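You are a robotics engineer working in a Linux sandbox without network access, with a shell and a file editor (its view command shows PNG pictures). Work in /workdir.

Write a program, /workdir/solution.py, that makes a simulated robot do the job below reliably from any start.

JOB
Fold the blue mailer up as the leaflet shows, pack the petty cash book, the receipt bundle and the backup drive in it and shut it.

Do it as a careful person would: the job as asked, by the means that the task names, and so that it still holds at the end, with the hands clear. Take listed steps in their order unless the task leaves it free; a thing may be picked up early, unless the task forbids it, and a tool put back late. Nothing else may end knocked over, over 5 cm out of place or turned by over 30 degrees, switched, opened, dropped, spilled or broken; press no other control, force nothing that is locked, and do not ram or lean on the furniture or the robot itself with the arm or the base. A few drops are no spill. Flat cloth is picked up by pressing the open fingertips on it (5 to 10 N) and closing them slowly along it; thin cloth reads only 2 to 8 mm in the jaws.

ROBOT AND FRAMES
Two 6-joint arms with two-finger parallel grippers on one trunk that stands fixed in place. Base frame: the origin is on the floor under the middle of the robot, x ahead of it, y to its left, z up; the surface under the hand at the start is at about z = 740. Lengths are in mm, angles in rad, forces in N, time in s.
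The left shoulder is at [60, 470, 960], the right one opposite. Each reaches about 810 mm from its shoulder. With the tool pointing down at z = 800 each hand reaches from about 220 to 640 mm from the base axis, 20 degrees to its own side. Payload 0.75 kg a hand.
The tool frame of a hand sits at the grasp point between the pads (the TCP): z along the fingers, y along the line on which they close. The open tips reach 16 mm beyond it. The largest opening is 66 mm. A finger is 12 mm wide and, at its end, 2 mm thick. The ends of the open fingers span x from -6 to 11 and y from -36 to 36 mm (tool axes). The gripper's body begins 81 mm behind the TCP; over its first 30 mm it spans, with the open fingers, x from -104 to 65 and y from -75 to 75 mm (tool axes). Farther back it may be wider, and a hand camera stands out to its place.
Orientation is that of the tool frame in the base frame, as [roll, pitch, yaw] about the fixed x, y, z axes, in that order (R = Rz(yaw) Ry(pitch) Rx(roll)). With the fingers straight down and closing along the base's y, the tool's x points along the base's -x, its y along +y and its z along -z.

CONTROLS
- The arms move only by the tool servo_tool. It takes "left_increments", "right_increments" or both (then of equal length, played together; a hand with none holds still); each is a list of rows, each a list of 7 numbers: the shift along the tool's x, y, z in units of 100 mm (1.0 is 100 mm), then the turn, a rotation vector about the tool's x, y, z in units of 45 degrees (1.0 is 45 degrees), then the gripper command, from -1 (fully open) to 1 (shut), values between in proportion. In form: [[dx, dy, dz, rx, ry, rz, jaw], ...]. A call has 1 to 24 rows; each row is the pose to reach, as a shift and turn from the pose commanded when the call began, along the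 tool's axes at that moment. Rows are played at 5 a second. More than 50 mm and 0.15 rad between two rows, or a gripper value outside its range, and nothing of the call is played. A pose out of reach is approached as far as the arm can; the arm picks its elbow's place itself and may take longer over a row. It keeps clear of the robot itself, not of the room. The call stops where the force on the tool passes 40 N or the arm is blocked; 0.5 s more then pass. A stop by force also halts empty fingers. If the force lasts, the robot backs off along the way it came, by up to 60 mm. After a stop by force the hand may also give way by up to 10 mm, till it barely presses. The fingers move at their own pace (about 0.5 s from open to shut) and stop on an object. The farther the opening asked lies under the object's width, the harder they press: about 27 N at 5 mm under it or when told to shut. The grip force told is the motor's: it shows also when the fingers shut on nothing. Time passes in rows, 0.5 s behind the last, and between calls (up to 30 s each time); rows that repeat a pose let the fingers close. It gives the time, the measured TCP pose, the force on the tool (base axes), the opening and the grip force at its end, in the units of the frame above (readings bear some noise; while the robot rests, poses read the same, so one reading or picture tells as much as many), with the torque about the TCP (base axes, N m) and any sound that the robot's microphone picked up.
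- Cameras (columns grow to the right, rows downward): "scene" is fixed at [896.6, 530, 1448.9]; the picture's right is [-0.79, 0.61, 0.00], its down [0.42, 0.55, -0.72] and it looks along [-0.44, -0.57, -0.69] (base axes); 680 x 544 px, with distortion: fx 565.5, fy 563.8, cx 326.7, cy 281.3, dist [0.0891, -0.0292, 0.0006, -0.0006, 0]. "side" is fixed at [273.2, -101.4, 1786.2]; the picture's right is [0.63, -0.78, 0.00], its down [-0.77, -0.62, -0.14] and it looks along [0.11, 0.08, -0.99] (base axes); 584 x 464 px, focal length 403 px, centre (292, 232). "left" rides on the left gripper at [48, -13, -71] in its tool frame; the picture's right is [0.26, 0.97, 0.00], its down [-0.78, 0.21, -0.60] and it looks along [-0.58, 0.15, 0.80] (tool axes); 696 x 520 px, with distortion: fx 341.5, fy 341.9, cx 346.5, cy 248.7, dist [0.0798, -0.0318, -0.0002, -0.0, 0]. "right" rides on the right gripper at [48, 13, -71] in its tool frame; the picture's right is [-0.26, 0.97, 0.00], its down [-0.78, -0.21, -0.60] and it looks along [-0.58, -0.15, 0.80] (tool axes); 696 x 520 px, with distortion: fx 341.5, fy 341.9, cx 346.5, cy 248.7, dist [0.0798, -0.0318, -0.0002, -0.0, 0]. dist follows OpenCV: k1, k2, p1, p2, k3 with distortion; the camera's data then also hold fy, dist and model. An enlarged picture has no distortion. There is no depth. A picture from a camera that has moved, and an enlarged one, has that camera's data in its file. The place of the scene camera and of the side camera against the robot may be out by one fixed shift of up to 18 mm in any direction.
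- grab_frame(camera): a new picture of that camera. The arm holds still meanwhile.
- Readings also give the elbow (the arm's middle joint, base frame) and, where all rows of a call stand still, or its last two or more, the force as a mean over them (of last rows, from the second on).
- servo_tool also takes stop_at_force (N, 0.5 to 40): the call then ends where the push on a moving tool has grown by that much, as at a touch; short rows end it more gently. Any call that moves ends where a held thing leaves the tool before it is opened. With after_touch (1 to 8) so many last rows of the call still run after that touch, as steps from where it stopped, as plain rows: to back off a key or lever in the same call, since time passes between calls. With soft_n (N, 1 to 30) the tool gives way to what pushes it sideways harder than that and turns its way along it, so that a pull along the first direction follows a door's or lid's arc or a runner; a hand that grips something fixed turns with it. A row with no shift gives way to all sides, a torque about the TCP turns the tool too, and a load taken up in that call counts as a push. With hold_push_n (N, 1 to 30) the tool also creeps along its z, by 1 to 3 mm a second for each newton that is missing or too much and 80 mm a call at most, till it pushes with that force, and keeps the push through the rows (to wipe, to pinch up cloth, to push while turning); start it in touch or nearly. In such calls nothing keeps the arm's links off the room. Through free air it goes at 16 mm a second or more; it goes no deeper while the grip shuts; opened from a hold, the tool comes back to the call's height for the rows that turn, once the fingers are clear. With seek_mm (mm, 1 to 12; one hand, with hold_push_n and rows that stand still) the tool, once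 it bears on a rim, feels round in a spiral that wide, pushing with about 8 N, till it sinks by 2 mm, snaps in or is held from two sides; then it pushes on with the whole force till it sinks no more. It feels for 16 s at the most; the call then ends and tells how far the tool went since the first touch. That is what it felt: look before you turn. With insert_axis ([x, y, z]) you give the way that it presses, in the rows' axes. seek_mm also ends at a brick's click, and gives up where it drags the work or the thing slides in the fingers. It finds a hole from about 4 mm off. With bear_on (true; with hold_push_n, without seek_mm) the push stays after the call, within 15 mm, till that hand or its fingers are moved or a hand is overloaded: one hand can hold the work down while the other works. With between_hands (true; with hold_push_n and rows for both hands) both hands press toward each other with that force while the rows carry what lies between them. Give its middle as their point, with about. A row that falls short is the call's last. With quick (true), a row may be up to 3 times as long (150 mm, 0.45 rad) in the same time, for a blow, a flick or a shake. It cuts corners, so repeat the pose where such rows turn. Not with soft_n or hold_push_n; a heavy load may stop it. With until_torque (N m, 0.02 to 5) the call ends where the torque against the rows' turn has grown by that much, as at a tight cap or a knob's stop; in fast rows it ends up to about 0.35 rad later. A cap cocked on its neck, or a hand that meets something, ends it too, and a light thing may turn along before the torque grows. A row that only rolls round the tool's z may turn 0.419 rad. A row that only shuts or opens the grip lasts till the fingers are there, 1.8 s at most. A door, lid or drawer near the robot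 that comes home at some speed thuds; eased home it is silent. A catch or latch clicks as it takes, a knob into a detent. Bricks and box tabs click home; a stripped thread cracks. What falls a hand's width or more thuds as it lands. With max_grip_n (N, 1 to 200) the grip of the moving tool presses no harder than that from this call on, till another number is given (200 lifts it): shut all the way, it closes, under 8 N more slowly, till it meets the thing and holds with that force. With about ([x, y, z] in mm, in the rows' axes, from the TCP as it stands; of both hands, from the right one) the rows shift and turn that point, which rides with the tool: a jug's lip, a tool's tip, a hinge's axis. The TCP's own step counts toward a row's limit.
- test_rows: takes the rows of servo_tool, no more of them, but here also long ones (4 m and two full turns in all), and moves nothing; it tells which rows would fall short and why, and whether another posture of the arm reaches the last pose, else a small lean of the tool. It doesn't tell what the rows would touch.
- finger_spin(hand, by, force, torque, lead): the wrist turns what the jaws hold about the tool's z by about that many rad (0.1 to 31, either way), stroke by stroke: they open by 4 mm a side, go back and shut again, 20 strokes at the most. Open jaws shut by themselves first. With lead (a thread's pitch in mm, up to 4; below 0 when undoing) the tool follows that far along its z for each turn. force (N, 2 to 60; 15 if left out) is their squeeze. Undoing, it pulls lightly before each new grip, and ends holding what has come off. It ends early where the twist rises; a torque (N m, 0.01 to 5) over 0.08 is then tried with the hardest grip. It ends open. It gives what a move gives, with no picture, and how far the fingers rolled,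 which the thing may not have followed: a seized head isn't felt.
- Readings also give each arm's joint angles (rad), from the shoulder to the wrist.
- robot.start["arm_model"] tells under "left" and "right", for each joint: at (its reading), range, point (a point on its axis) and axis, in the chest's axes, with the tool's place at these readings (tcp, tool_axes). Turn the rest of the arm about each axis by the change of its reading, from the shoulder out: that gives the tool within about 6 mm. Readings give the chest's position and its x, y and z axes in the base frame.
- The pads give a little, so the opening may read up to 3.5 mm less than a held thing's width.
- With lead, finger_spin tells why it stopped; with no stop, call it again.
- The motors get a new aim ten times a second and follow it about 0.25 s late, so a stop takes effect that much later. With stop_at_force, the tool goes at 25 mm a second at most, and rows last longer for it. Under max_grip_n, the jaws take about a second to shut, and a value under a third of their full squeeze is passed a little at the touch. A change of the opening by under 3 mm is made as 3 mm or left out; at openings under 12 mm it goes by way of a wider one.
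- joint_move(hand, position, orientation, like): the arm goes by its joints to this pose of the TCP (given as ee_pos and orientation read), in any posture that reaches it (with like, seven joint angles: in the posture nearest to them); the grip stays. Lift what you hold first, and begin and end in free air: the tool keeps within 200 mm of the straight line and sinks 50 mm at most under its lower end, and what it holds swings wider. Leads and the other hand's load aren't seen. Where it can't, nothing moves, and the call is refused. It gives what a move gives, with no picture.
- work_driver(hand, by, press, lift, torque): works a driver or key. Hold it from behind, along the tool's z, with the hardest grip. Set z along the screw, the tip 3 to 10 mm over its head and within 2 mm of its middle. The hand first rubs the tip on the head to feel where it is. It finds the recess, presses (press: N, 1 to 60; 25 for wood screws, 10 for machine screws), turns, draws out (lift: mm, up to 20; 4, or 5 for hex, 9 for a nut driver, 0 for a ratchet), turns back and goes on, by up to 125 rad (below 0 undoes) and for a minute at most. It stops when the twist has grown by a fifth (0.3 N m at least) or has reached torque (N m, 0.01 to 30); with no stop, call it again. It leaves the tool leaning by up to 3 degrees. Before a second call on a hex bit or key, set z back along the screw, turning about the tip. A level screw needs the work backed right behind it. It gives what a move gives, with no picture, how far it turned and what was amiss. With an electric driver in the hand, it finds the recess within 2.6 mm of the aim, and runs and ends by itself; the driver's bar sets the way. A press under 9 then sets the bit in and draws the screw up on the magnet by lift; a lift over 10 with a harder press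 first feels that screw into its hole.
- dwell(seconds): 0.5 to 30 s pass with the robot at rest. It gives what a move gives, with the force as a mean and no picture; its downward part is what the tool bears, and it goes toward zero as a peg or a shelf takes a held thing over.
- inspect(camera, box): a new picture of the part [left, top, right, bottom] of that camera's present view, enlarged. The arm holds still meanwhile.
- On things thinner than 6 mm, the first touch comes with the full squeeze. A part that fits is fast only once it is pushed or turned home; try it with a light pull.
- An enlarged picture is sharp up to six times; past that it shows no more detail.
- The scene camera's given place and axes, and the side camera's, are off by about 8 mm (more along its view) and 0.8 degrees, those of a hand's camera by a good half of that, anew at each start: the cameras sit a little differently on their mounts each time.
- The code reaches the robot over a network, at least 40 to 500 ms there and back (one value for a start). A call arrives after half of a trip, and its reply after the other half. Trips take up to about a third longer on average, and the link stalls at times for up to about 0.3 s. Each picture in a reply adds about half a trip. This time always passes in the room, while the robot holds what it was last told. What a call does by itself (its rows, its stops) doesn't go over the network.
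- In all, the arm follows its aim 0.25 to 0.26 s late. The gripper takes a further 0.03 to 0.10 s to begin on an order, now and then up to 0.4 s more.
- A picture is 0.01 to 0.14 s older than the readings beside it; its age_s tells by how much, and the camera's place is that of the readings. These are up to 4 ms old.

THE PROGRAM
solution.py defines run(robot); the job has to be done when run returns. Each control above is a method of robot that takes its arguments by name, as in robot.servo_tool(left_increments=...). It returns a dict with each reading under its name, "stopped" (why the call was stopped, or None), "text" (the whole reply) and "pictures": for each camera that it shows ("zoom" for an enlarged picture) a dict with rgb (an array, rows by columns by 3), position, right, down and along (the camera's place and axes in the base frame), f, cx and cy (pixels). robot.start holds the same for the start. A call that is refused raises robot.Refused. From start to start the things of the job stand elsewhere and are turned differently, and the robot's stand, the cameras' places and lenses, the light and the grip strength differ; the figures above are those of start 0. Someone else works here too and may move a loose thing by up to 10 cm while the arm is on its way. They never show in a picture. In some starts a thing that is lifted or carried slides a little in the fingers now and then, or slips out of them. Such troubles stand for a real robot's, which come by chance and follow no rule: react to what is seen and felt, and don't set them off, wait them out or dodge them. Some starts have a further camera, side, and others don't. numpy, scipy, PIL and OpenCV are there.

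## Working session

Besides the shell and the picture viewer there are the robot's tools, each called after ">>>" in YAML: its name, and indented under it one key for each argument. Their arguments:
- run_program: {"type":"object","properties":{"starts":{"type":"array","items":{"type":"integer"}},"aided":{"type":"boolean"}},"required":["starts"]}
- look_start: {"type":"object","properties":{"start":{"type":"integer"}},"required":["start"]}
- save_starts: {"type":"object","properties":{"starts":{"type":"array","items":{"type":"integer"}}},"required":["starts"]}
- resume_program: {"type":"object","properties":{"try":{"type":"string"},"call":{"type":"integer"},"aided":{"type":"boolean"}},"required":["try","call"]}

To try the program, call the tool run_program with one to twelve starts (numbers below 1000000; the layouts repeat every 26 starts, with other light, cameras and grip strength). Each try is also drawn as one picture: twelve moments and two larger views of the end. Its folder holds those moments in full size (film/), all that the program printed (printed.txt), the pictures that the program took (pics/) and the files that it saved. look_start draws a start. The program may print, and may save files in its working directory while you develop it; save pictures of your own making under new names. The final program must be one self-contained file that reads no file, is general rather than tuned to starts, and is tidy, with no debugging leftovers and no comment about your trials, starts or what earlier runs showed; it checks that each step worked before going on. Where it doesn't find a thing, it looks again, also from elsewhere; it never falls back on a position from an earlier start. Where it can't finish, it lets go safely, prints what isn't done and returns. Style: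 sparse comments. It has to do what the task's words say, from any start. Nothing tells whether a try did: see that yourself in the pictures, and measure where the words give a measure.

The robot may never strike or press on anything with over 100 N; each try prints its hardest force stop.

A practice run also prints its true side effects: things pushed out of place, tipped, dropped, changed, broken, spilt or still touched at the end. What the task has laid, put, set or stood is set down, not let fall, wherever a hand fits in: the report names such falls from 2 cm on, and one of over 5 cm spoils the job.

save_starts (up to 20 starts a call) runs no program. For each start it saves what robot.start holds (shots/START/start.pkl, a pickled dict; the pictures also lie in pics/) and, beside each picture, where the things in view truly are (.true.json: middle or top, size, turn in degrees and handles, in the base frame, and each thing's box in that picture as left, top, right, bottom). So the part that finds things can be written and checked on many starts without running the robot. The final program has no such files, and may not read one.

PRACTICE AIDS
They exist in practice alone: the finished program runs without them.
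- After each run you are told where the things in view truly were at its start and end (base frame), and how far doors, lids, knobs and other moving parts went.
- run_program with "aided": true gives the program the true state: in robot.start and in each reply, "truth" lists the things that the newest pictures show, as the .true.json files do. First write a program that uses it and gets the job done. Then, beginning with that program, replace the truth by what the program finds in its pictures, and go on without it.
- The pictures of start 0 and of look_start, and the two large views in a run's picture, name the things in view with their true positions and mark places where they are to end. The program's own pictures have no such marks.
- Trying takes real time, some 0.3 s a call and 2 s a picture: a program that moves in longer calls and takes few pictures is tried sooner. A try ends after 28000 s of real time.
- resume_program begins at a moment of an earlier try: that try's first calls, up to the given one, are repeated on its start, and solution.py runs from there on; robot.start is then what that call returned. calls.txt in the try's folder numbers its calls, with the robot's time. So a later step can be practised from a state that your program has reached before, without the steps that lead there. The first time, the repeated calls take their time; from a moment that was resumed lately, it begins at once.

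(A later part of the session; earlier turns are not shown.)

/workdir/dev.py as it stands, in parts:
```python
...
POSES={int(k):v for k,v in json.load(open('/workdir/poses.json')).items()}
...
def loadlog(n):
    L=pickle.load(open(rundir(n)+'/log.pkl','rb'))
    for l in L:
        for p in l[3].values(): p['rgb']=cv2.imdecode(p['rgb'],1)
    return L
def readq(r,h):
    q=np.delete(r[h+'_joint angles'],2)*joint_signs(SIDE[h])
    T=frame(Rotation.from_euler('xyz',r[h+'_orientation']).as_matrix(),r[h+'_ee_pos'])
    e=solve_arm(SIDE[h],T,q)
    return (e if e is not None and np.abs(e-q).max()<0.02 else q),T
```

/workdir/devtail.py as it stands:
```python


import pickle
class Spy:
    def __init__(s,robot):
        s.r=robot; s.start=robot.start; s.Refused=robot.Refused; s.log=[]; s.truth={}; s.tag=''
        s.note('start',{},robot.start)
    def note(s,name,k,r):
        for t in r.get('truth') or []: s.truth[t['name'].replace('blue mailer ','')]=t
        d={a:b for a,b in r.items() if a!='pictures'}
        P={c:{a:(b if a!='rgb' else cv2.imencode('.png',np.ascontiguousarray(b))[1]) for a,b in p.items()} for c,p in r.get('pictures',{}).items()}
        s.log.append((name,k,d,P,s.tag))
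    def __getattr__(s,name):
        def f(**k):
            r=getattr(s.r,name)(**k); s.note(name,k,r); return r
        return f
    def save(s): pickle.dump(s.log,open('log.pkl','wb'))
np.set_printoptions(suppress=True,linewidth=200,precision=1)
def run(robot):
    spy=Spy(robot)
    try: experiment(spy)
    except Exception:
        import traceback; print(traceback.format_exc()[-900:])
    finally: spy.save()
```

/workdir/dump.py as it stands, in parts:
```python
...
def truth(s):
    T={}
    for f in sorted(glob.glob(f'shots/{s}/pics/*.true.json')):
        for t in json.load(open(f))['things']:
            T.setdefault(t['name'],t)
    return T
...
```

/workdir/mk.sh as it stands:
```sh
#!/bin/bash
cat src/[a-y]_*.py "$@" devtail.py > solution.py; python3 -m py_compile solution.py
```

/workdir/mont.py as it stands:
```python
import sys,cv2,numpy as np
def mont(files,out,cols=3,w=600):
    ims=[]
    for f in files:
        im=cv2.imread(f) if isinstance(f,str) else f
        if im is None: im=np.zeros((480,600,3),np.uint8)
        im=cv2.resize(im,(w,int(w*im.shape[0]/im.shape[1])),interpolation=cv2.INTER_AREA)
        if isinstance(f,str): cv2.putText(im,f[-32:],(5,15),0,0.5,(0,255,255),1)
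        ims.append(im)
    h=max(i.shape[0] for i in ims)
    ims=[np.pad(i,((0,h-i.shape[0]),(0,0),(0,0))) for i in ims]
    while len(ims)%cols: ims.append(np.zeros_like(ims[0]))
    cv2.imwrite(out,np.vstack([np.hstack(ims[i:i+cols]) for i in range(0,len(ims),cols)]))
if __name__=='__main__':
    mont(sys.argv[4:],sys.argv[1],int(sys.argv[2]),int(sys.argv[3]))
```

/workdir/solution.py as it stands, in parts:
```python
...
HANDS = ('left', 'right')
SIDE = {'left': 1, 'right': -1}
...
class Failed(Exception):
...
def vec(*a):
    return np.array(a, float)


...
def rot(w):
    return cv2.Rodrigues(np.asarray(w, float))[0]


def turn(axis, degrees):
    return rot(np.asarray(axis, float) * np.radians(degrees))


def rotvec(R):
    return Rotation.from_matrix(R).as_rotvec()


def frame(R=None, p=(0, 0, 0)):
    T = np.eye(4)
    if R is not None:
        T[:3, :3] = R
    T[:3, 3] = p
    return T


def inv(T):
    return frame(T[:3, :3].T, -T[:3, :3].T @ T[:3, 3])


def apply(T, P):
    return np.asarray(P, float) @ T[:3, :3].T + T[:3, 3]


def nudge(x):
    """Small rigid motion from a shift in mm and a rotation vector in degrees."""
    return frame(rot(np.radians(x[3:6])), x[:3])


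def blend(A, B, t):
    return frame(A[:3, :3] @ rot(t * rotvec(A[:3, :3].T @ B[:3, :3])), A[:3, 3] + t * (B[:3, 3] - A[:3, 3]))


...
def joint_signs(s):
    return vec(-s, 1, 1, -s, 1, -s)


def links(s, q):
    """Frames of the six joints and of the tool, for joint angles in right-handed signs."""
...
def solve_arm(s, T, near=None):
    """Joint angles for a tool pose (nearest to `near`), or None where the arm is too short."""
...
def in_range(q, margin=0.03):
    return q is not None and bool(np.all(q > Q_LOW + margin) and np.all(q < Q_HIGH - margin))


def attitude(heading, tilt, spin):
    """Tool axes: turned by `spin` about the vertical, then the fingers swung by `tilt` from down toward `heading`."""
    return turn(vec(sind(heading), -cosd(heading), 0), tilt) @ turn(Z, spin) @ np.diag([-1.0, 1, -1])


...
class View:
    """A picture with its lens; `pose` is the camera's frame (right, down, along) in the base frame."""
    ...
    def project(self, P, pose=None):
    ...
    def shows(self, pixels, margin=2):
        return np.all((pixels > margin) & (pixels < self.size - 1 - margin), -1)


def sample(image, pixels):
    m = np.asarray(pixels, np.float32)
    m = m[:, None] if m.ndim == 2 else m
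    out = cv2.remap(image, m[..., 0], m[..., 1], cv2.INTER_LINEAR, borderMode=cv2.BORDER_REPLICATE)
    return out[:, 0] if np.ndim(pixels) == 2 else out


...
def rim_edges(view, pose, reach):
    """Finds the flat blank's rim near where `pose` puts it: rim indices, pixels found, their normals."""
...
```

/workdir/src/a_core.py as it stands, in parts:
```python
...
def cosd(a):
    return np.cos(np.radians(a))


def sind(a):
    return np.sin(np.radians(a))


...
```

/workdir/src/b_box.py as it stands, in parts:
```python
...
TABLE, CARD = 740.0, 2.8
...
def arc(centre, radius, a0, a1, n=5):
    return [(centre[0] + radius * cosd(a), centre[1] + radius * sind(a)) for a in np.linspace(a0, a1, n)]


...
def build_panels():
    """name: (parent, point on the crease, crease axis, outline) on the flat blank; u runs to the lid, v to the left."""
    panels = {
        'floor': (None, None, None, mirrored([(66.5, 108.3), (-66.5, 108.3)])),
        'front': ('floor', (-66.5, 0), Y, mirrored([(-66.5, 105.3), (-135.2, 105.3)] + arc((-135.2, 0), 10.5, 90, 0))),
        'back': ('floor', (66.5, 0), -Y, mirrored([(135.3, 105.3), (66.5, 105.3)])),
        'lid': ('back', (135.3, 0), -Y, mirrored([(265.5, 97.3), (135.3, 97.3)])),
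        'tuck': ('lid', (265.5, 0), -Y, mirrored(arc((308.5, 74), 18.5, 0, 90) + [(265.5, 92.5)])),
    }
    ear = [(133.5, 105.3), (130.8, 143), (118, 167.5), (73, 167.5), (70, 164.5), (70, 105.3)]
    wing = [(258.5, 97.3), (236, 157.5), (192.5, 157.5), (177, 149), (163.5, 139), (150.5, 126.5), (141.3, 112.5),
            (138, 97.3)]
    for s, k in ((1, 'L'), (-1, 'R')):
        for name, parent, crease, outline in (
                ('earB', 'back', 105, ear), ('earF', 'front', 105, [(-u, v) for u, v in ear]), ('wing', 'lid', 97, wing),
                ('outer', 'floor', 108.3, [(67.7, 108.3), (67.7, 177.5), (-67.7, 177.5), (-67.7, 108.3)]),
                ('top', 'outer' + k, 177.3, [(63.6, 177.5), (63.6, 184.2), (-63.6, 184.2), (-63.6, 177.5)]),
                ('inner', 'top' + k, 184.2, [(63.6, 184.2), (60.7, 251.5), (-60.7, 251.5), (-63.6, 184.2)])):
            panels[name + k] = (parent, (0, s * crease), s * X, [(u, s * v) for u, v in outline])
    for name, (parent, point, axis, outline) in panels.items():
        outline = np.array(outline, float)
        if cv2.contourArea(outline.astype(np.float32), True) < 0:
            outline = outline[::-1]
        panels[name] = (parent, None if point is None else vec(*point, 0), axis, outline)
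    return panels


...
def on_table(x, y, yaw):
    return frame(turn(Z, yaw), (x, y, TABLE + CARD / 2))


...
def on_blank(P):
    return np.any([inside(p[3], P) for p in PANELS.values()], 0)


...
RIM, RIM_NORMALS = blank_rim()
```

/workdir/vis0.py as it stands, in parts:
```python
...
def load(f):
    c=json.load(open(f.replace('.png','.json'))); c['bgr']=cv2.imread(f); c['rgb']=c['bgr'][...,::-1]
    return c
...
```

```bash
cd /workdir
python3 - <<'E'
import re
s=open('src/b_box.py').read()
s=s.replace("arc((308.5, 74), 18.5, 0, 90)","arc((307.5, 73), 19.5, 0, 90)").replace("(177, 149), (163.5, 139)","(177.3, 148.5), (163.7, 138.8)")
open('src/b_box.py','w').write(s)
E
cat > src/d_err.py <<'E'


# ---------------------------------------------------------------- the arms' shape and errors

MOUNT = {1: frame(rot(np.radians([-31.17, -23.97, 72.43])), (48.21, -12.69, -70.83)),
         -1: frame(rot(np.radians([-25.70, -33.37, 100.79])), (48.21, 12.69, -70.83))}
TIP = vec(3.3, 0, 16.3)


def block(xs, ys, zs):
    return np.array([(x, y, z) for x in xs for y in ys for z in zs], float)


FINGER = np.vstack([block((-2, 8.5), (0, 2), (16.3,)), block((-18.5, 16), (2.5, 20), (-20,)),
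                    block((-28, 27), (3.5, 22), (-44,)), block((-22, 22), (3.5, 22), (-75,))])
BODY = [block((-22, 28), (-75, 75), (-97, -76)), block((-104, -55), (-23, 23), (-135, -88)),
        block((-55, -20), (-15, 15), (-130, -98)), block((42, 65), (-23, 23), (-92, -70)),
        block((-30, 30), (-30, 30), (-140, -97))]
LIMBS = [(1, block((-25, 75), (-30, 30), (0, 325))), (2, block((-25, 205), (-28, 28), (-25, 25))),
         (3, block((0, 120), (-35, 35), (-25, 25))), (4, block((-20, 70), (-32, 32), (-22, 58)))]


def arm_hulls(s, q, width):
    """Convex pieces that cover an arm: the two fingers, the gripper's body, the links."""
    F = links(s, q)
    fingers = [(FINGER + Y * width / 2) * vec(1, k, 1) for k in (1, -1)]
    return [apply(F[-1], P) for P in fingers + BODY] + [apply(F[i], P) for i, P in LIMBS]


def hide(view, hulls, margin):
    mask = np.zeros(view.hidden.shape, np.uint8)
    for P in hulls:
        P = np.linspace(P[:, None], P[None], 7).reshape(-1, 3)
        P = P[apply(inv(view.pose), P)[:, 2] > 8]
        if len(P) > 2:
            cv2.fillConvexPoly(mask, cv2.convexHull(view.project(P).astype(np.int32)), 1)
    view.hidden = cv2.dilate(mask, np.ones((2 * margin + 1,) * 2, np.uint8)).astype(np.float32)


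def camera_pose(s, q, error):
    """True pose of a hand's camera; `error` holds six joint offsets (degrees) and the mount's nudge."""
    return links(s, q + np.radians(error[:6]))[-1] @ MOUNT[s] @ nudge(error[6:])


def colour_masks(rgb):
    red, blue = rgb[..., 0], rgb[..., 2]
    return (blue > 1.3 * red + 6) & (blue > 65) & (rgb[..., 1] > red), (blue < 1.2 * red) & (red > 80)


def search_blank(views):
    """Rough x, y and yaw of the flat blank, by laying its shape over what the pictures show of the table."""
    cell = 4.0
    xs, ys = np.arange(-150, 950, cell), np.arange(-700, 700, cell)
    grid = np.stack([*np.meshgrid(xs, ys, indexing='ij'), np.full((len(xs), len(ys)), TABLE + CARD)], -1)
    votes = np.zeros(grid.shape[:2], np.float32)
    for view in views:
        px = view.project(grid)
        blue, bare = colour_masks(sample(view.rgb, px))
        votes += (blue * 1.0 - bare) * view.shows(px) * (sample(view.hidden, px) < 0.5) * (grid[..., 0] > 195)
    span = np.arange(-88, 89) * cell
    local = np.stack(np.meshgrid(span, span, indexing='ij'), -1).reshape(-1, 2)
    shape = on_blank(local).reshape(len(span), -1).astype(np.float32)
    best = (-np.inf,)
    for yaw in range(-90, 91, 2):
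        turned = cv2.warpAffine(shape, cv2.getRotationMatrix2D((88, 88), yaw, 1), shape.shape)
        score = cv2.matchTemplate(votes, turned, cv2.TM_CCORR)
        i, j = np.unravel_index(score.argmax(), score.shape)
        best = max(best, (score[i, j] / shape.sum(), xs[i + 88], ys[j + 88], yaw))
    return vec(*best[1:]) if best[0] > 0.3 else None


def sight_blank(view, pose, rough):
    """The camera's pose in the blank's frame with the square root of its information, or None."""
    if rough:
        blue, bare = (cv2.GaussianBlur(m * (1 - view.hidden), (0, 0), 3) for m in colour_masks(view.rgb))
        within, beyond = apply(pose, RIM - 6 * RIM_NORMALS), apply(pose, RIM + 6 * RIM_NORMALS)

        def match(T):
            a, b = view.project(within, T), view.project(beyond, T)
            return np.sum(sample(blue, a) * sample(bare, b) * view.shows(a) * view.shows(b))
        swings = np.arange(-rough, rough + 0.1)
        view.pose = max((view.pose @ nudge(vec(0, 0, 0, a, b, c)) for a in swings for b in swings for c in swings[::2]),
                        key=match)
    for reach in (14, 10, 6, 3, 3):
        index, found, normals = rim_edges(view, pose, reach)
        if len(index) < 50:
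            return None
        P, start = apply(pose, RIM[index] + Z * CARD / 2), view.pose
        fit = least_squares(lambda x: np.r_[np.sum((view.project(P, start @ nudge(x)) - found) * normals, 1), 0.02 * x],
                            np.zeros(6), loss='cauchy', f_scale=max(0.5, reach / 5))
        view.pose = start @ nudge(fit.x)
    if np.percentile(np.abs(fit.fun[:-6]), 75) > 0.7:
        return None
    spread = np.linalg.inv(fit.jac.T @ fit.jac) * 0.8 ** 2 + np.diag(vec(0.6, 0.6, 0.6, 0.12, 0.12, 0.12) ** 2)
    return inv(pose) @ view.pose, np.linalg.cholesky(np.linalg.inv(spread)).T


def adjust(sightings, place):
    """Fits the blank's place and both arms' errors to the hand cameras' sightings of the blank."""
    usual = np.tile(vec(1, 1, 1, 2.5, 2.5, 2.5, 5, 5, 5, 0.5, 0.5, 0.5), 2)

    def misfits(x):
        out = []
        for s, q, seen, weight in sightings:
            D = inv(on_table(*x[:3]) @ seen) @ camera_pose(s, q, x[3:15] if s == 1 else x[15:])
            out.append(weight @ np.r_[D[:3, 3], np.degrees(rotvec(D[:3, :3]))])
        return np.r_[np.ravel(out), x[3:] / usual, (x[:3] - place) / 30]
    x = least_squares(misfits, np.r_[place, np.zeros(24)], loss='soft_l1', f_scale=2.0).x
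    return x[:3], {'left': x[3:15], 'right': x[15:]}, np.linalg.norm(misfits(x)[:-27].reshape(-1, 6), axis=1)
E
cat > src/e_rig.py <<'E'


# ---------------------------------------------------------------- moving

OPEN, SHUT = -1.0, 1.0
FRICTION = np.radians([[0.16, 1.35, 0.55, 0.28, 0.36, 0.27], [0.16, 1.0, 0.5, 0.28, 0.36, 0.27]])


def jaw_for(width):
    return float(np.clip(1 - width / 33, -1, 1))


class Rig:
    """The two arms. Poses are true tool poses; joint offsets and friction are made up for on the way to the motors."""

    def __init__(self, robot):
        self.robot = robot
        self.now = robot.start
        self.error = {h: np.zeros(12) for h in HANDS}
        self.fixed = {c: View(p).pose for c, p in robot.start['pictures'].items() if c in ('scene', 'side')}
        self.friction = {h: FRICTION.copy() for h in HANDS}
        self.jaw = {h: OPEN for h in HANDS}
        self.aim, self.goal, self.lead = {}, {}, {}
        for h in HANDS:
            self.sync(h)

    def sync(self, h):
        self.aim[h], self.goal[h], self.lead[h] = self.reading(h), self.pose(h), np.zeros(6)

    def reading(self, h):
        return frame(Rotation.from_euler('xyz', self.now[h + '_orientation']).as_matrix(), self.now[h + '_ee_pos'])

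    def motors(self, h, T=None):
        q = np.delete(self.now[h + '_joint angles'], 2) * joint_signs(SIDE[h])
        exact = solve_arm(SIDE[h], self.reading(h) if T is None else T, q)
        return exact if exact is not None and np.abs(exact - q).max() < 0.02 else q

    def joints(self, h):
        return self.motors(h) + np.radians(self.error[h][:6])

    def pose(self, h):
        return links(SIDE[h], self.joints(h))[-1]

    def force(self, h):
        return np.array(self.now[h + '_force'], float)

    def width(self, h):
        return self.now[h + '_gripper_width']

    def send(self, paths, **options):
        """Plays motor poses, {hand: [(pose, jaw), ...]}; gives the reason if the robot stopped early."""
        n = max(map(len, paths.values()))
        for i in range(0, n, 24):
            rows = {}
            for h, path in paths.items():
                steps = [(inv(self.aim[h]) @ T, jaw) for T, jaw in path[i:i + 24]]
                rows[h + '_increments'] = [[*(D[:3, 3] / 100).tolist(), *(rotvec(D[:3, :3]) / (np.pi / 4)).tolist(), jaw]
                                           for D, jaw in steps]
                self.aim[h], self.jaw[h] = path[i:i + 24][-1]
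            self.now = self.robot.servo_tool(**rows, **options)
            short = [h for h in paths if h + ' hand out of reach' in self.now['text']]
            for h in paths if self.now['stopped'] else short:
                self.sync(h)
            if self.now['stopped'] or short:
                return self.now['stopped'] or self.now['text'].split('out of reach')[1].split('\n')[0]
        return None

    def plan(self, paths, step):
        """Joint angles and jaw values, row by row, along straight pieces through the given poses."""
        state = {h: (self.goal[h], self.jaw[h], self.joints(h)) for h in paths}
        rows = {h: [] for h in paths}
        for i in range(max(map(len, paths.values()))):
            ends, count = {}, 1
            for h, path in paths.items():
                point = path[min(i, len(path) - 1)]
                ends[h] = point if isinstance(point, tuple) else (point, state[h][1])
                D = inv(state[h][0]) @ ends[h][0]
                count = max(count, np.linalg.norm(apply(D, TIP) - TIP) / step,
                            np.linalg.norm(rotvec(D[:3, :3])) / min(0.1, step / 120))
            count = int(np.ceil(count))
            for h, (T, jaw) in ends.items():
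                A, before, q = state[h]
                for t in np.arange(1, count + 1) / count:
                    q = solve_arm(SIDE[h], blend(A, T, t), q)
                    if q is None or not in_range(q - np.radians(self.error[h][:6]), 0.015):
                        raise Failed(f'the {h} arm cannot reach {np.round(blend(A, T, t)[:3, 3])} {q}')
                    rows[h].append((q, float(before + t * (jaw - before))))
                state[h] = (T, jaw, q)
        return rows

    def drive(self, rows, free=False, **options):
        """Plays planned rows, with each motor led by its friction in the way it is to turn."""
        paths = {}
        for h, path in rows.items():
            at, lead, paths[h] = self.joints(h), self.lead[h], []
            for q, jaw in path:
                lead = np.clip(lead + 8 * (q - at), -self.friction[h][1], self.friction[h][0])
                paths[h].append((links(SIDE[h], q + lead - np.radians(self.error[h][:6]))[-1], jaw))
                last, at = q - at, q
            self.lead[h], self.goal[h] = lead, links(SIDE[h], at)[-1]
            path.append((at, last))
        stopped = self.send(self.spread(paths), **options)
        if free and not stopped:
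            for h, path in rows.items():
                at, last = path[-1]
                lag = np.clip(at - self.joints(h), -0.008, 0.008) * (np.abs(last) > 0.004)
                self.friction[h] += 0.3 * np.array([lag * (last > 0), -lag * (last < 0)])
                self.friction[h] = np.clip(self.friction[h], 0.3 * FRICTION, 1.8 * FRICTION)
        return stopped

    def spread(self, paths):
        """Puts rows in between wherever a step is longer than the robot takes."""
        out, before = {h: [] for h in paths}, dict(self.aim)
        for row in zip(*paths.values()):
            steps = [inv(before[h]) @ T for h, (T, _) in zip(paths, row)]
            n = 1 + int(max(max(np.linalg.norm(D[:3, 3]) / 49, np.linalg.norm(rotvec(D[:3, :3])) / 0.145) for D in steps))
            for h, (T, jaw) in zip(paths, row):
                out[h] += [(blend(before[h], T, (i + 1) / n), jaw) for i in range(n)]
                before[h] = T
        return out

    def move(self, paths, step=30.0, **options):
        """Straight pieces through poses, {hand: [pose or (pose, jaw), ...]}; the hands keep in step."""
        return self.drive(self.plan(paths, step), **options)

    def go(self, h, *path, **options):
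        return self.move({h: list(path)}, **options)

    def miss(self, h):
        return apply(self.pose(h), TIP) - apply(self.goal[h], TIP)

    def settle(self, *hands, within=1.5):
        for _ in range(3):
            off = [h for h in hands if np.linalg.norm(self.miss(h)) > within]
            if off:
                self.move({h: [self.goal[h]] for h in off}, free=True)

    def view(self, camera, picture):
        view = View(picture)
        if camera in HANDS:
            view.motors = self.motors(camera, view.pose @ inv(MOUNT[SIDE[camera]]))
            view.pose = camera_pose(SIDE[camera], view.motors, self.error[camera])
        else:
            view.pose = self.fixed[camera]
        hulls = []
        for h in HANDS:
            hulls += arm_hulls(SIDE[h], self.joints(h), self.width(h))[:2 if h == camera else None]
        hide(view, hulls, 6 if camera in HANDS else 2)
        return view

    def look(self, camera):
        return self.view(camera, self.robot.grab_frame(camera=camera)['pictures'][camera])
E
cat > src/g_cal.py <<'E'


# ---------------------------------------------------------------- getting to know the arms

def hand_pose(s, point, heading, tilt, spin):
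    """Tool pose with the fingertips' middle at `point`; given for the left hand, mirrored for the right (s = -1)."""
    R = attitude(s * heading, tilt, s * spin)
    return frame(R, vec(1, s, 1) * point - R @ TIP)


def rest_pose(s):
    return hand_pose(s, (340, 390, 980), -90, 10, -60)


# fingertip place (y from the blank's middle), heading, tilt, spin
SURVEY = [((330, 230, 960), -90, 10, -50), ((300, 130, 930), -90, 0, -10), ((290, 40, 860), -70, 25, 10),
          ((330, -30, 850), -90, 35, 55), ((400, 40, 900), -90, 30, -60), ((470, 60, 900), -80, 20, -150),
          ((480, 190, 880), -130, 15, -170), ((400, 260, 840), -90, 15, -110), ((300, 270, 830), -90, 35, -70),
          ((310, 200, 850), 0, 15, -20)]


def calibrate(rig):
    """Looks at the flat blank from many postures to learn the arms' and cameras' errors; gives the blank's place."""
    views = [rig.view(c, p) for c, p in rig.robot.start['pictures'].items()]
    rig.move({h: [rest_pose(SIDE[h])] for h in HANDS}, free=True)
    place = search_blank(views + [rig.look(c) for c in rig.fixed])
    if place is None:
        raise Failed('the blank was not found')
    sightings = []
    for h in HANDS:
        s = SIDE[h]
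        for i, (point, *angles) in enumerate(SURVEY):
            try:
                rig.go(h, hand_pose(s, point + Y * s * np.clip(place[1], -60, 60), *angles), free=True)
            except Failed as e:
                print(e)
                continue
            view = rig.look(h)
            seen = sight_blank(view, on_table(*place), 8 if i < 3 else 2)
            if seen:
                sightings.append((s, view.motors, *seen))
                place, rig.error, misfit = adjust(sightings, place)
            print(h, i, bool(seen), rig.miss(h), misfit[-1].round(1))
        rig.go(h, rest_pose(s), free=True)
    print(place, rig.error, misfit, np.degrees(rig.friction['left']).round(2).tolist(), np.degrees(rig.friction['right']).round(2).tolist())
    for c in rig.fixed:
        view = rig.look(c)
        if sight_blank(view, on_table(*place), 3):
            rig.fixed[c] = view.pose
    return place
E
python3 - <<'E'
s=open('devtail.py').read()
s=s.replace("    def save(s):",'''    def mark(s,name,rig,**extra):
        """checkpoint for resume_program"""
        d={k:v for k,v in rig.__dict__.items() if k not in('robot','now')}
        n=len(s.log)-1+s.base
        pickle.dump((n,d,extra,s.truth),open(f'ck_{name}.pkl','wb')); print('MARK',name,'call',n)
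    base=0
    def restore(s,path):
        n,d,extra,tr=pickle.load(open('/workdir/runs/'+path,'rb')); s.base=n; s.truth={**tr,**s.truth}
        rig=Rig.__new__(Rig); rig.__dict__.update(d); rig.robot=s; rig.now=s.start if 'left_ee_pos' in s.start else s.dwell(seconds=0.5)
        return rig,extra
    def save(s):''')
open('devtail.py','w').write(s)
E
cat > e5.py <<'E'
def experiment(robot):
    rig=Rig(robot)
    place=calibrate(rig)
    robot.mark('cal',rig,place=place)
E
./mk.sh e5.py
python3 - <<'E'
from dev import *
class R: pass
for st in range(20):
    r=R(); r.start=pickle.load(open(f'shots/{st}/start.pkl','rb')); rig=Rig(r)
    vs={c:rig.view(c,p) for c,p in r.start['pictures'].items()}
    print(st,search_blank(list(vs.values()))-POSES[st],search_blank([vs[c] for c in vs if c!='side'])-POSES[st],end='; ')
for s in (1,-1):
  for dy in(-60,60):
    for p,*a in SURVEY:
        q=solve_arm(s,hand_pose(s,p+Y*dy,*a)); print(None if q is None else (in_range(q),q[3:].round(1).tolist()),end=' ')
    print()
E
```

```text
0 [ 6.66 -4.9   0.3 ] [ 2.66 -4.9   0.3 ]; 1 [ 6.08 -5.29  0.53] [ 14.08 -17.29   0.53]; 2 [10.16  1.93  0.78] [14.16  1.93  0.78]; 3 [14.38  7.4  -0.57] [18.38 11.4  -0.57]; 4 [ 1.34  0.78 -0.01] [ 1.34 -3.22 -0.01]; 5 [14.48  4.45 -1.26] [10.48  4.45 -1.26]; 6 [-10.08  19.1   -0.6 ] [-14.08  11.1    1.4 ]; 7 [11.74  1.82  0.17] [15.74 -2.18  0.17]; 8 [-12.85  14.66  -0.63] [-12.85  14.66  -0.63]; 9 [10.95 -2.95  0.76] [10.95 -2.95  0.76]; 10 [ 4.17 10.27 -2.07] [ 0.17 10.27 -2.07]; 11 [-12.49 -10.35  -0.76] [-4.49 -2.35  1.24]; 12 [-10.63   8.3   -0.79] [-10.63   4.3    1.21]; 13 [ -6.15 -15.96  -0.42] [ -2.15 -11.96  -0.42]; 14 [-0.07  0.23  0.18] [-16.07   0.23   0.18]; 15 [  6.51 -10.72   0.13] [  6.51 -14.72   0.13]; 16 [-11.63   5.95  -1.58] [-11.63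  25.95   0.42]; 17 [10.73 -9.94 -1.47] [ 6.73 -9.94 -1.47]; 18 [-2.62 15.26 -0.87] [ 5.38 19.26  1.13]; 19 [-13.4   -5.09   0.99] [-17.4   -5.09  -1.01]; (True, [-0.1, 1.2, 0.1]) (True, [0.0, 1.4, -0.9]) (True, [-0.1, 0.6, -1.2]) (True, [-0.5, 0.7, -1.6]) (True, [-0.4, 0.9, 0.4]) (True, [-0.2, 1.2, 1.9]) (True, [-0.3, 1.4, 2.4]) (True, [-0.3, 0.8, 1.5]) (True, [-1.1, 0.6, 1.6]) (True, [0.3, 0.8, -0.9]) 
(True, [-0.2, 1.2, 0.4]) (True, [0.0, 1.2, -0.7]) (True, [-0.2, 0.5, -0.9]) (True, [-0.8, 0.6, -1.2]) (True, [-0.5, 0.9, 0.7]) (True, [-0.3, 1.0, 2.1]) (True, [-0.3, 1.3, 2.7]) (True, [-0.3, 0.8, 1.9]) (True, [-0.9, 0.8, 1.9]) (True, [0.3, 0.7, -0.7]) 
(True, [0.1, 1.2, -0.1]) (True, [0.0, 1.4, 0.9]) (True, [0.1, 0.6, 1.2]) (True, [0.5, 0.7, 1.6]) (True, [0.4, 0.9, -0.4]) (True, [0.2, 1.2, -1.9]) (True, [0.3, 1.4, -2.4]) (True, [0.3, 0.8, -1.5]) (True, [1.1, 0.6, -1.6]) (True, [-0.3, 0.8, 0.9]) 
(True, [0.2, 1.2, -0.4]) (True, [0.0, 1.2, 0.7]) (True, [0.2, 0.5, 0.9]) (True, [0.8, 0.6, 1.2]) (True, [0.5, 0.9, -0.7]) (True, [0.3, 1.0, -2.1]) (True, [0.3, 1.3, -2.7]) (True, [0.3, 0.8, -1.9]) (True, [0.9, 0.8, -1.9]) (True, [-0.3, 0.7, 0.7]) 
```

>>> run_program:
  starts: [15]
  aided: true

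```text
start 15: the program ran to its end; ended at 86 s after 47 calls; force stops 0; side effects: none; picture: runs/007_start15/film.png
truly, at the start (base frame, mm): blue mailer middle [335.0, 11.0, 741.0], turned -92.0 degrees; petty cash book middle [694.0, -173.0, 748.0], turned 175.0 degrees; blue mailer inside top [339.0, 10.0, 743.0], turned -92.0 degrees; receipt bundle middle [517.0, -294.0, 748.0], turned -155.0 degrees; backup drive middle [722.0, 280.0, 748.0], turned -37.0 degrees; blue mailer left outer wall middle [341.0, 153.0, 741.0], turned to 0.0 degrees (shut 90.0, open 0.0); blue mailer left wall top middle [342.0, 191.0, 741.0], turned to 0.0 degrees (shut 90.0, open 0.0); blue mailer right inner wall middle [327.0, -207.0, 741.0], turned to 0.0 degrees (shut 90.0, open 0.0); blue mailer right wall top middle [329.0, -170.0, 741.0], turned to 0.0 degrees (shut 90.0, open 0.0); blue mailer left front ear middle [241.0, 149.0, 741.0], turned to -0.0 degrees (shut 90.0, open 0.0); blue mailer left inner wall middle [344.0, 229.0, 741.0], turned to 0.0 degrees (shut 90.0, open 0.0); blue mailer right outer wall middle [330.0, -132.0, 741.0], turned to 0.0 degrees (shut 90.0, open 0.0); blue mailer right back ear middle [430.0, -128.0, 741.0], turned to 0.0 degrees (shut 90.0, open 0.0); blue mailer left back ear middle [440.0, 142.0, 741.0], turned to 0.0 degrees (shut 90.0, open 0.0); blue mailer front wall middle [235.0, 14.0, 741.0], turned to 0.0 degrees (shut 90.0, open 0.0); blue mailer back wall middle [437.0, 7.0, 741.0], turned to -0.0 degrees (shut 90.0, open 0.0)
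truly, at the end (base frame, mm): blue mailer middle [335.0, 11.0, 741.0], turned -92.0 degrees; petty cash book middle [694.0, -173.0, 748.0], turned 175.0 degrees; blue mailer inside top [339.0, 10.0, 743.0], turned -92.0 degrees; receipt bundle middle [517.0, -294.0, 748.0], turned -155.0 degrees; backup drive middle [722.0, 280.0, 748.0], turned -37.0 degrees; blue mailer left inner wall middle [344.0, 229.0, 741.0], turned to 0.0 degrees (shut 90.0, open 0.0); blue mailer right inner wall middle [327.0, -207.0, 741.0], turned to 0.0 degrees (shut 90.0, open 0.0); blue mailer left wall top middle [342.0, 191.0, 741.0], turned to 0.0 degrees (shut 90.0, open 0.0); blue mailer right wall top middle [329.0, -170.0, 741.0], turned to 0.0 degrees (shut 90.0, open 0.0); blue mailer left outer wall middle [341.0, 153.0, 741.0], turned to 0.0 degrees (shut 90.0, open 0.0); blue mailer right outer wall middle [330.0, -132.0, 741.0], turned to 0.0 degrees (shut 90.0, open 0.0); blue mailer left front ear middle [241.0, 149.0, 741.0], turned to -0.0 degrees (shut 90.0, open 0.0); blue mailer left back ear middle [440.0, 142.0, 741.0], turned to 0.0 degrees (shut 90.0, open 0.0); blue mailer right back ear middle [430.0, -128.0, 741.0], turned to 0.0 degrees (shut 90.0, open 0.0); blue mailer right front ear middle [231.0, -121.0, 741.0], turned to -0.0 degrees (shut 90.0, open 0.0); signing cloth middle [654.0, -446.0, 759.0], its own corners [[551.0, -395.0, 747.0], [614.0, -464.0, 741.0], [745.0, -493.0, 748.0], [720.0, -352.0, 743.0]], 26% lying open
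truly, parts that move: blue mailer left outer wall turns from 90 (shut) to 0 (open) degrees: 0 at the start, 0 to 0 on the way, 0 at the end; blue mailer left wall top turns from 90 (shut) to 0 (open) degrees: 0 at the start, 0 to 0 on the way, 0 at the end; blue mailer right inner wall turns from 90 (shut) to 0 (open) degrees: 0 at the start, 0 to 0 on the way, 0 at the end; blue mailer right wall top turns from 90 (shut) to 0 (open) degrees: 0 at the start, 0 to 0 on the way, 0 at the end; blue mailer left front ear turns from 90 (shut) to 0 (open) degrees: -0 at the start, -0 to -0 on the way, -0 at the end; blue mailer left inner wall turns from 90 (shut) to 0 (open) degrees: 0 at the start, 0 to 0 on the way, 0 at the end; blue mailer right outer wall turns from 90 (shut) to 0 (open) degrees: 0 at the start, 0 to 0 on the way, 0 at the end; blue mailer right back ear turns from 90 (shut) to 0 (open) degrees: 0 at the start, 0 to 0 on the way, 0 at the end
left 0 True [ 0.5  3.1 -2.1] 0.0
left 1 True [-0.6  1.  -0.2] 0.7
left 2 True [ 0.3  0.8 -3.2] 1.2
left 3 True [-0.4 -1.7 -2.4] 2.4
left 4 True [-0.5  0.1 -6.7] 1.5
left 5 True [-0.9  0.2 -3.1] 0.9
left 6 True [-1.8 -0.6 -6. ] 1.8
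left 7 True [-1.4 -2.5 -2.3] 1.7
left 8 True [-0.7 -1.8  0.6] 1.6
left 9 True [1.4 0.2 1.1] 1.9
right 0 True [ -2.4  -9.7 -12.5] 0.1
right 1 True [ 1.4 -2.8 -2.3] 0.6
right 2 True [ 1.7 -3.3 -4. ] 0.8
right 3 True [ 1.   0.5 -3.2] 1.5
right 4 True [-0.6 -0.1 -6.5] 1.8
right 5 True [ 0.6 -0.3 -3.4] 0.7
right 6 True [-2.3  0.5 -6. ] 1.4
right 7 True [-0.1  1.3 -3. ] 0.9
right 8 True [0.8 1.1 1.7] 1.2
right 9 True [ 1.2 -0.   1.5] 0.9
[331.7   7.2  -2.4] {'left': array([-0.7, -0.2, -0.1, -0.1,  0.2,  0.3,  0.6,  4.2,  4.9,  0.5, -0.1, -0.1]), 'right': array([ 0.7,  0.3, -0.2, -3.1,  2. , -1.6,  1. ,  2.8,  7.6,  0.5,  0.5,  0.3])} [2.3 1.6 2.8 2.1 2.1 1.6 1.8 1.6 1.7 1.9 1.  0.6 1.6 1.6 1.9 1.4 1.5 0.7 1.1 0.9] [[0.13, 0.75, 0.53, 0.32, 0.44, 0.08], [0.26, 0.99, 0.5, 0.08, 0.53, 0.38]] [[0.2, 0.59, 0.63, 0.14, 0.51, 0.17], [0.22, 1.02, 0.66, 0.08, 0.26, 0.13]]
MARK cal call 47
```

```bash
cd /workdir; cat > fr2.py <<'E'
from dev import *
L=loadlog(sys.argv[1]); r=L[0][2]; aim={h:readq(r,h)[1] for h in HANDS}; h='left'
for name,k,r,P,_ in L:
    if name!='servo_tool': continue
    if h+'_increments' in k:
        Ts=[aim[h]]+[aim[h]@frame(rot(np.array(x[3:6])*np.pi/4),np.array(x[:3])*100) for x in k[h+'_increments']]
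        aim[h]=Ts[-1]; q,T=readq(r,h); Q=np.degrees([solve_arm(SIDE[h],t,q) for t in Ts])
        print('lag',(Q[-1]-np.degrees(q)).round(2),'steps j1',np.diff(Q[:,1])[-4:].round(1),'j2',np.diff(Q[:,2])[-4:].round(1),'j4',np.diff(Q[:,4])[-3:].round(1),r[h+'_force'],r['time'])
    elif r['time']>0: print('   idle',(np.degrees(solve_arm(SIDE[h],aim[h],q))-np.degrees(readq(r,h)[0])).round(2)); 
E
python3 fr2.py 7 | head -15
```

```text
lag [-0.17 -0.45 -0.28  0.51  0.15 -0.35] steps j1 [-1.9 -1.5 -1.  -0.5] j2 [2.1 1.6 1.1 0.6] j4 [1.1 0.7 1. ] [5.1, -1.2, 0.3] 3.0
lag [-1.    0.98 -0.36  0.68 -0.83 -1.08] steps j1 [1.7 2.1 2.4 2.7] j2 [-1.1 -1.6 -2.  -2.5] j4 [-1.2 -1.  -0.8] [-4.2, 3.9, -1.5] 5.8
lag [-0.08  0.82 -0.39  0.03  0.24  0.05] steps j1 [1.8 2.  2.1 2.2] j2 [-1.7 -1.9 -2.1 -2.3] j4 [1.  1.2 1.3] [-3.7, 5.3, -1.1] 9.0
lag [-0.09  0.68  0.74 -1.09 -0.81  0.71] steps j1 [0.5 0.8 1.  1.4] j2 [2.3 2.2 2.1 1.9] j4 [-7.1 -7.3 -7.5] [0.3, -0.4, 2.5] 11.8
lag [ 0.13  0.64 -0.44 -0.08 -0.03 -0.38] steps j1 [1.5 1.4 1.4 1.4] j2 [-1.7 -1.6 -1.5 -1.5] j4 [ 0.2  0.1 -0.3] [-4.7, 4.9, 1.3] 15.4
lag [ 0.09 -1.87  0.05  0.18 -0.2   0.49] steps j1 [-0.2 -0.2 -0.2 -0.2] j2 [-0.3 -0.3 -0.3 -0.3] j4 [0.5 0.5 0.5] [-0.6, 0.4, -3.0] 20.8
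lag [ 0.1   0.61 -0.29  0.3  -0.32  0.31] steps j1 [0.4 0.4 0.3 0.3] j2 [-0.8 -0.7 -0.6 -0.6] j4 [ 0.2  0.1 -0.3] [-6.4, 4.9, -0.5] 25.3
lag [0.15 0.23 0.19 0.48 0.28 0.26] steps j1 [-0.3 -0.1  1.6  0.6] j2 [1.1 0.7 0.3 0. ] j4 [3.2 3.2 3.2] [-1.7, 0.5, 0.8] 27.6
lag [ 0.19 -1.28  0.48  0.74 -0.3  -0.71] steps j1 [-1.6 -1.6 -1.5 -1.4] j2 [3.4 3.3 3.2 3.1] j4 [-2.6 -2.5 -2.4] [5.6, -1.9, -2.2] 31.2
lag [ 0.37 -1.    0.59  0.25 -0.6  -0.1 ] steps j1 [-1.4 -1.3 -1.3 -1.2] j2 [3.5 3.6 3.7 3.7] j4 [-0.8 -0.7 -0.5] [6.1, -2.4, -4.2] 34.2
lag [-0.43  1.02 -0.52  0.31  0.57 -0.45] steps j1 [1.2 1.6 1.9 2.1] j2 [-2.6 -2.9 -3.3 -3.5] j4 [4.2 4.7 5. ] [-2.3, 4.9, 0.6] 37.7
lag [ 0.01  0.7  -1.14  0.75  1.02 -0.41] steps j1 [-2.1 -1.2 -0.4  2.1] j2 [-1.3 -2.1 -2.9 -3.5] j4 [5.5 5.9 6.1] [-5.3, 0.5, -2.3] 40.9
   idle [-0.2   0.69 -1.09  0.82  0.84 -0.62]
   idle [-0.21  0.63 -0.95  0.82  0.77 -0.56]
   idle [-0.26  0.62 -0.82  0.81  0.64 -0.64]
```

```bash
cd /workdir; python3 - <<'E'
s=open('devtail.py').read()
s=s.replace("    base=0\n",'''    base=0
    NAMES={'front wall':'front','back wall':'back','lid':'lid','tuck flap':'tuck',**{f'{a} {b}':c+a[0].upper() for a in('left','right') for b,c in(('back ear','earB'),('front ear','earF'),('lid wing','wing'),('outer wall','outer'),('wall top','top'),('inner wall','inner'))}}
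    def angles(s):
        return {s.NAMES[t['name'][12:]]:t['now'] for t in s.log[-1][2].get('truth',[]) if 'now' in t}
    def tell(s,tag,rig=None,*hands):
        b=s.truth.get('blue mailer',{})
        o=f"{tag} box{b.get('centre')} {b.get('yaw',0)+90} t{b.get('tilt')} "+' '.join(f'{k}={v:.0f}' for k,v in sorted(s.angles().items()) if abs(v)>0.9)
        for h in hands: o+=f" |{h[0]} miss{rig.miss(h)} F{rig.force(h).round().astype(int)} w{rig.width(h):.0f}"
        print(o)
''')
open('devtail.py','w').write(s)
E
cat > x_common.py <<'E'
class W:
    def __init__(s,place): s.T=frame(turn(Z,place[2]),(place[0],place[1],TABLE))
    def at(w,s,p,heading,tilt,spin,finger=0):
        T=w.T@hand_pose(s,np.array(p,float),heading,tilt,spin)
        return T@frame(None,(0,-s*finger,0))
def zoom(robot,rig,cam,p,half):
    v=View(robot.first[cam]) if hasattr(robot,'__dict__') and 'first' in robot.__dict__ else None
    T=rig.fixed[cam]; pc=pickle.load(open(f'/workdir/shots/{START}/start.pkl','rb'))['pictures'][cam]; v=View(pc); v.pose=T
    c=v.project(np.array(p,float)); r=half*v.focal[0]/apply(inv(v.pose),p)[2]
    robot.inspect(camera=cam,box=[int(max(0,c[0]-r*1.25)),int(max(0,c[1]-r)),int(min(v.size[0],c[0]+r*1.25)),int(min(v.size[1],c[1]+r))])
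E
cat > e6.py <<'E'
START=15
def experiment(robot):
    rig,x=robot.restore('007_start15/ck_cal.pkl'); w=W(x['place'])
    for h in HANDS: rig.friction[h]=FRICTION.copy()
    L,R='left','right'
    rig.move({R:[(w.at(-1,(0,-20,60),-90,30,0),SHUT)],L:[w.at(1,(0,275,50),-90,50,0,34)]})
    rig.go(R,w.at(-1,(0,-20,8),-90,30,0),step=10); robot.tell('above',rig,R)
    rig.go(R,w.at(-1,(0,-20,-5),-90,30,0),step=5); robot.tell('hold',rig,R)
    rig.go(L,w.at(1,(0,262,6),-90,50,0,34),step=10); robot.tell('above',rig,L)
    rig.go(L,w.at(1,(0,262,-3),-90,50,0,34),step=4); rig.look(L); robot.tell('down',rig,L)
    for v in (252,246,238,228):
        rig.go(L,w.at(1,(0,v,-3),-90,50,0,34),step=4); robot.tell(f'in{v}',rig,L,R)
    rig.look(L)
    for a in (15,30,45):
        rig.go(L,w.at(1,(0,108+125*cosd(a),125*sind(a)),-90,50,0,34),step=10); robot.tell(f'up{a}',rig,L,R)
    rig.look(L); zoom(robot,rig,'scene',(335,150,780),170)
    rig.go(L,w.at(1,(0,290,60),-90,50,0,34),step=10); robot.tell('free',rig,L)
    rig.now=robot.dwell(seconds=10); robot.tell('10s')
    zoom(robot,rig,'scene',(335,150,780),170)
E
./mk.sh x_common.py e6.py
```

```text
(no output)
```

>>> resume_program:
  try: "007_start15"
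  call: 47
  aided: true

```text
start 15: the program ran to its end; ended at 121 s after 19 calls; force stops 1, the hardest at 41 N; side effects: records is still touched; picture: runs/008_start15/film.png
truly, at the start (base frame, mm): blue mailer middle [335.0, 11.0, 741.0], turned -92.0 degrees; petty cash book middle [694.0, -173.0, 748.0], turned 175.0 degrees; blue mailer inside top [339.0, 10.0, 743.0], turned -92.0 degrees; receipt bundle middle [517.0, -294.0, 748.0], turned -155.0 degrees; backup drive middle [722.0, 280.0, 748.0], turned -37.0 degrees; blue mailer left outer wall middle [341.0, 153.0, 741.0], turned to 0.0 degrees (shut 90.0, open 0.0); blue mailer left wall top middle [342.0, 191.0, 741.0], turned to 0.0 degrees (shut 90.0, open 0.0); blue mailer right inner wall middle [327.0, -207.0, 741.0], turned to 0.0 degrees (shut 90.0, open 0.0); blue mailer right wall top middle [329.0, -170.0, 741.0], turned to 0.0 degrees (shut 90.0, open 0.0); blue mailer left front ear middle [241.0, 149.0, 741.0], turned to -0.0 degrees (shut 90.0, open 0.0); blue mailer left inner wall middle [344.0, 229.0, 741.0], turned to 0.0 degrees (shut 90.0, open 0.0); blue mailer right outer wall middle [330.0, -132.0, 741.0], turned to 0.0 degrees (shut 90.0, open 0.0); blue mailer right back ear middle [430.0, -128.0, 741.0], turned to 0.0 degrees (shut 90.0, open 0.0); blue mailer left back ear middle [440.0, 142.0, 741.0], turned to 0.0 degrees (shut 90.0, open 0.0); blue mailer front wall middle [235.0, 14.0, 741.0], turned to 0.0 degrees (shut 90.0, open 0.0); blue mailer back wall middle [437.0, 7.0, 741.0], turned to -0.0 degrees (shut 90.0, open 0.0)
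truly, at the end (base frame, mm): blue mailer middle [334.0, -12.0, 742.0], turned -93.0 degrees; petty cash book middle [694.0, -173.0, 748.0], turned 175.0 degrees; blue mailer inside top [338.0, -13.0, 743.0], turned -93.0 degrees; receipt bundle middle [517.0, -294.0, 748.0], turned -155.0 degrees; backup drive middle [722.0, 280.0, 748.0], turned -37.0 degrees; blue mailer back wall middle [435.0, -18.0, 742.0], turned to -0.0 degrees (shut 90.0, open 0.0); blue mailer left outer wall middle [343.0, 130.0, 747.0], turned to 9.9 degrees (shut 90.0, open 0.0); blue mailer left inner wall middle [347.0, 204.0, 760.0], turned to -0.4 degrees (shut 90.0, open 0.0); blue mailer front wall middle [234.0, -6.0, 742.0], turned to 0.0 degrees (shut 90.0, open 0.0); blue mailer left back ear middle [442.0, 116.0, 742.0], turned to 0.0 degrees (shut 90.0, open 0.0); blue mailer left wall top middle [345.0, 167.0, 754.0], turned to -0.3 degrees (shut 90.0, open 0.0); blue mailer left front ear middle [243.0, 128.0, 742.0], turned to 0.0 degrees (shut 90.0, open 0.0); blue mailer right outer wall middle [326.0, -155.0, 742.0], turned to 0.1 degrees (shut 90.0, open 0.0); blue mailer lid middle [534.0, -24.0, 741.0], turned to 0.0 degrees (shut 90.0, open 0.0); blue mailer right back ear middle [426.0, -153.0, 742.0], turned to 0.1 degrees (shut 90.0, open 0.0); blue mailer right front ear middle [227.0, -141.0, 742.0], turned to 0.1 degrees (shut 90.0, open 0.0)
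truly, parts that move: blue mailer left outer wall turns from 90 (shut) to 0 (open) degrees: 0 at the start, 0 to 24.1 on the way, 9.9 at the end; blue mailer left wall top turns from 90 (shut) to 0 (open) degrees: 0 at the start, -1.4 to 3.1 on the way, -0.3 at the end; blue mailer right inner wall turns from 90 (shut) to 0 (open) degrees: 0 at the start, 0 to 0 on the way, 0 at the end; blue mailer right wall top turns from 90 (shut) to 0 (open) degrees: 0 at the start, 0 to 0 on the way, 0 at the end; blue mailer left front ear turns from 90 (shut) to 0 (open) degrees: -0 at the start, -0 to -0 on the way, 0 at the end; blue mailer left inner wall turns from 90 (shut) to 0 (open) degrees: 0 at the start, -3.4 to 2.8 on the way, -0.4 at the end; blue mailer right outer wall turns from 90 (shut) to 0 (open) degrees: 0 at the start, 0 to 0.1 on the way, 0.1 at the end; blue mailer right back ear turns from 90 (shut) to 0 (open) degrees: 0 at the start, 0 to 0.1 on the way, 0.1 at the end
above box[336.0, 12.0, 741.0] -2.0 t0  |r miss[ 1.  -2.3 -4.4] F[-6 -7  6] w0
hold box[339.0, 18.0, 741.0] -2.0 t0  |r miss[4.3 3.6 8.5] F[-5 -8 15] w0
above box[340.0, 18.0, 741.0] -2.0 t0  |l miss[-0.5 -3.2 -0.7] F[-3  2  4] w66
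down box[340.0, 18.0, 741.0] -2.0 t0  |l miss[ 1.6 -4.1  6.5] F[-12  11  26] w64
in252 box[340.0, 18.0, 741.0] -2.0 t0  |l miss[0. 0. 0.] F[0 0 5] w65 |r miss[5.2 4.3 8.4] F[-2 -2  4] w0
in246 box[348.0, 8.0, 742.0] -2.0 t0  |l miss[6.5 1.3 6.4] F[-4 11 27] w64 |r miss[6.3 3.7 8.8] F[ 0 -1  1] w0
in238 box[349.0, 1.0, 742.0] -2.0 t0  |l miss[8.  2.2 6.7] F[-5 10 23] w64 |r miss[6.3 3.8 8.8] F[ 0 -1  0] w0
in228 box[350.0, -9.0, 741.0] -2.0 t0  |l miss[9.2 2.2 6.6] F[-3 10 24] w64 |r miss[6.2 3.8 8.9] F[ 0 -1  0] w0
up15 box[333.0, -5.0, 742.0] -3.0 t0 innerL=3 outerL=7 topL=3 |l miss[-2.   2.2 -4.1] F[ 5 -2 -6] w66 |r miss[5.7 4.4 9.1] F[1 2 1] w0
up30 box[333.0, -7.0, 742.0] -3.0 t0 innerL=-3 outerL=24 topL=-1 |l miss[-1.6  3.9 -5.9] F[ 1  3 -6] w66 |r miss[6.  4.2 9.1] F[0 0 1] w0
up45 box[334.0, -12.0, 742.0] -3.0 t0 outerL=10 |l miss[ 0.9  2.5 -4.3] F[ 1  1 -4] w66 |r miss[6.5 3.9 9.2] F[0 1 0] w0
free box[334.0, -12.0, 742.0] -3.0 t0 outerL=10 |l miss[-4.  -0.9 -4.1] F[ 2 -1  1] w66
10s box[334.0, -12.0, 742.0] -3.0 t0 outerL=10
```

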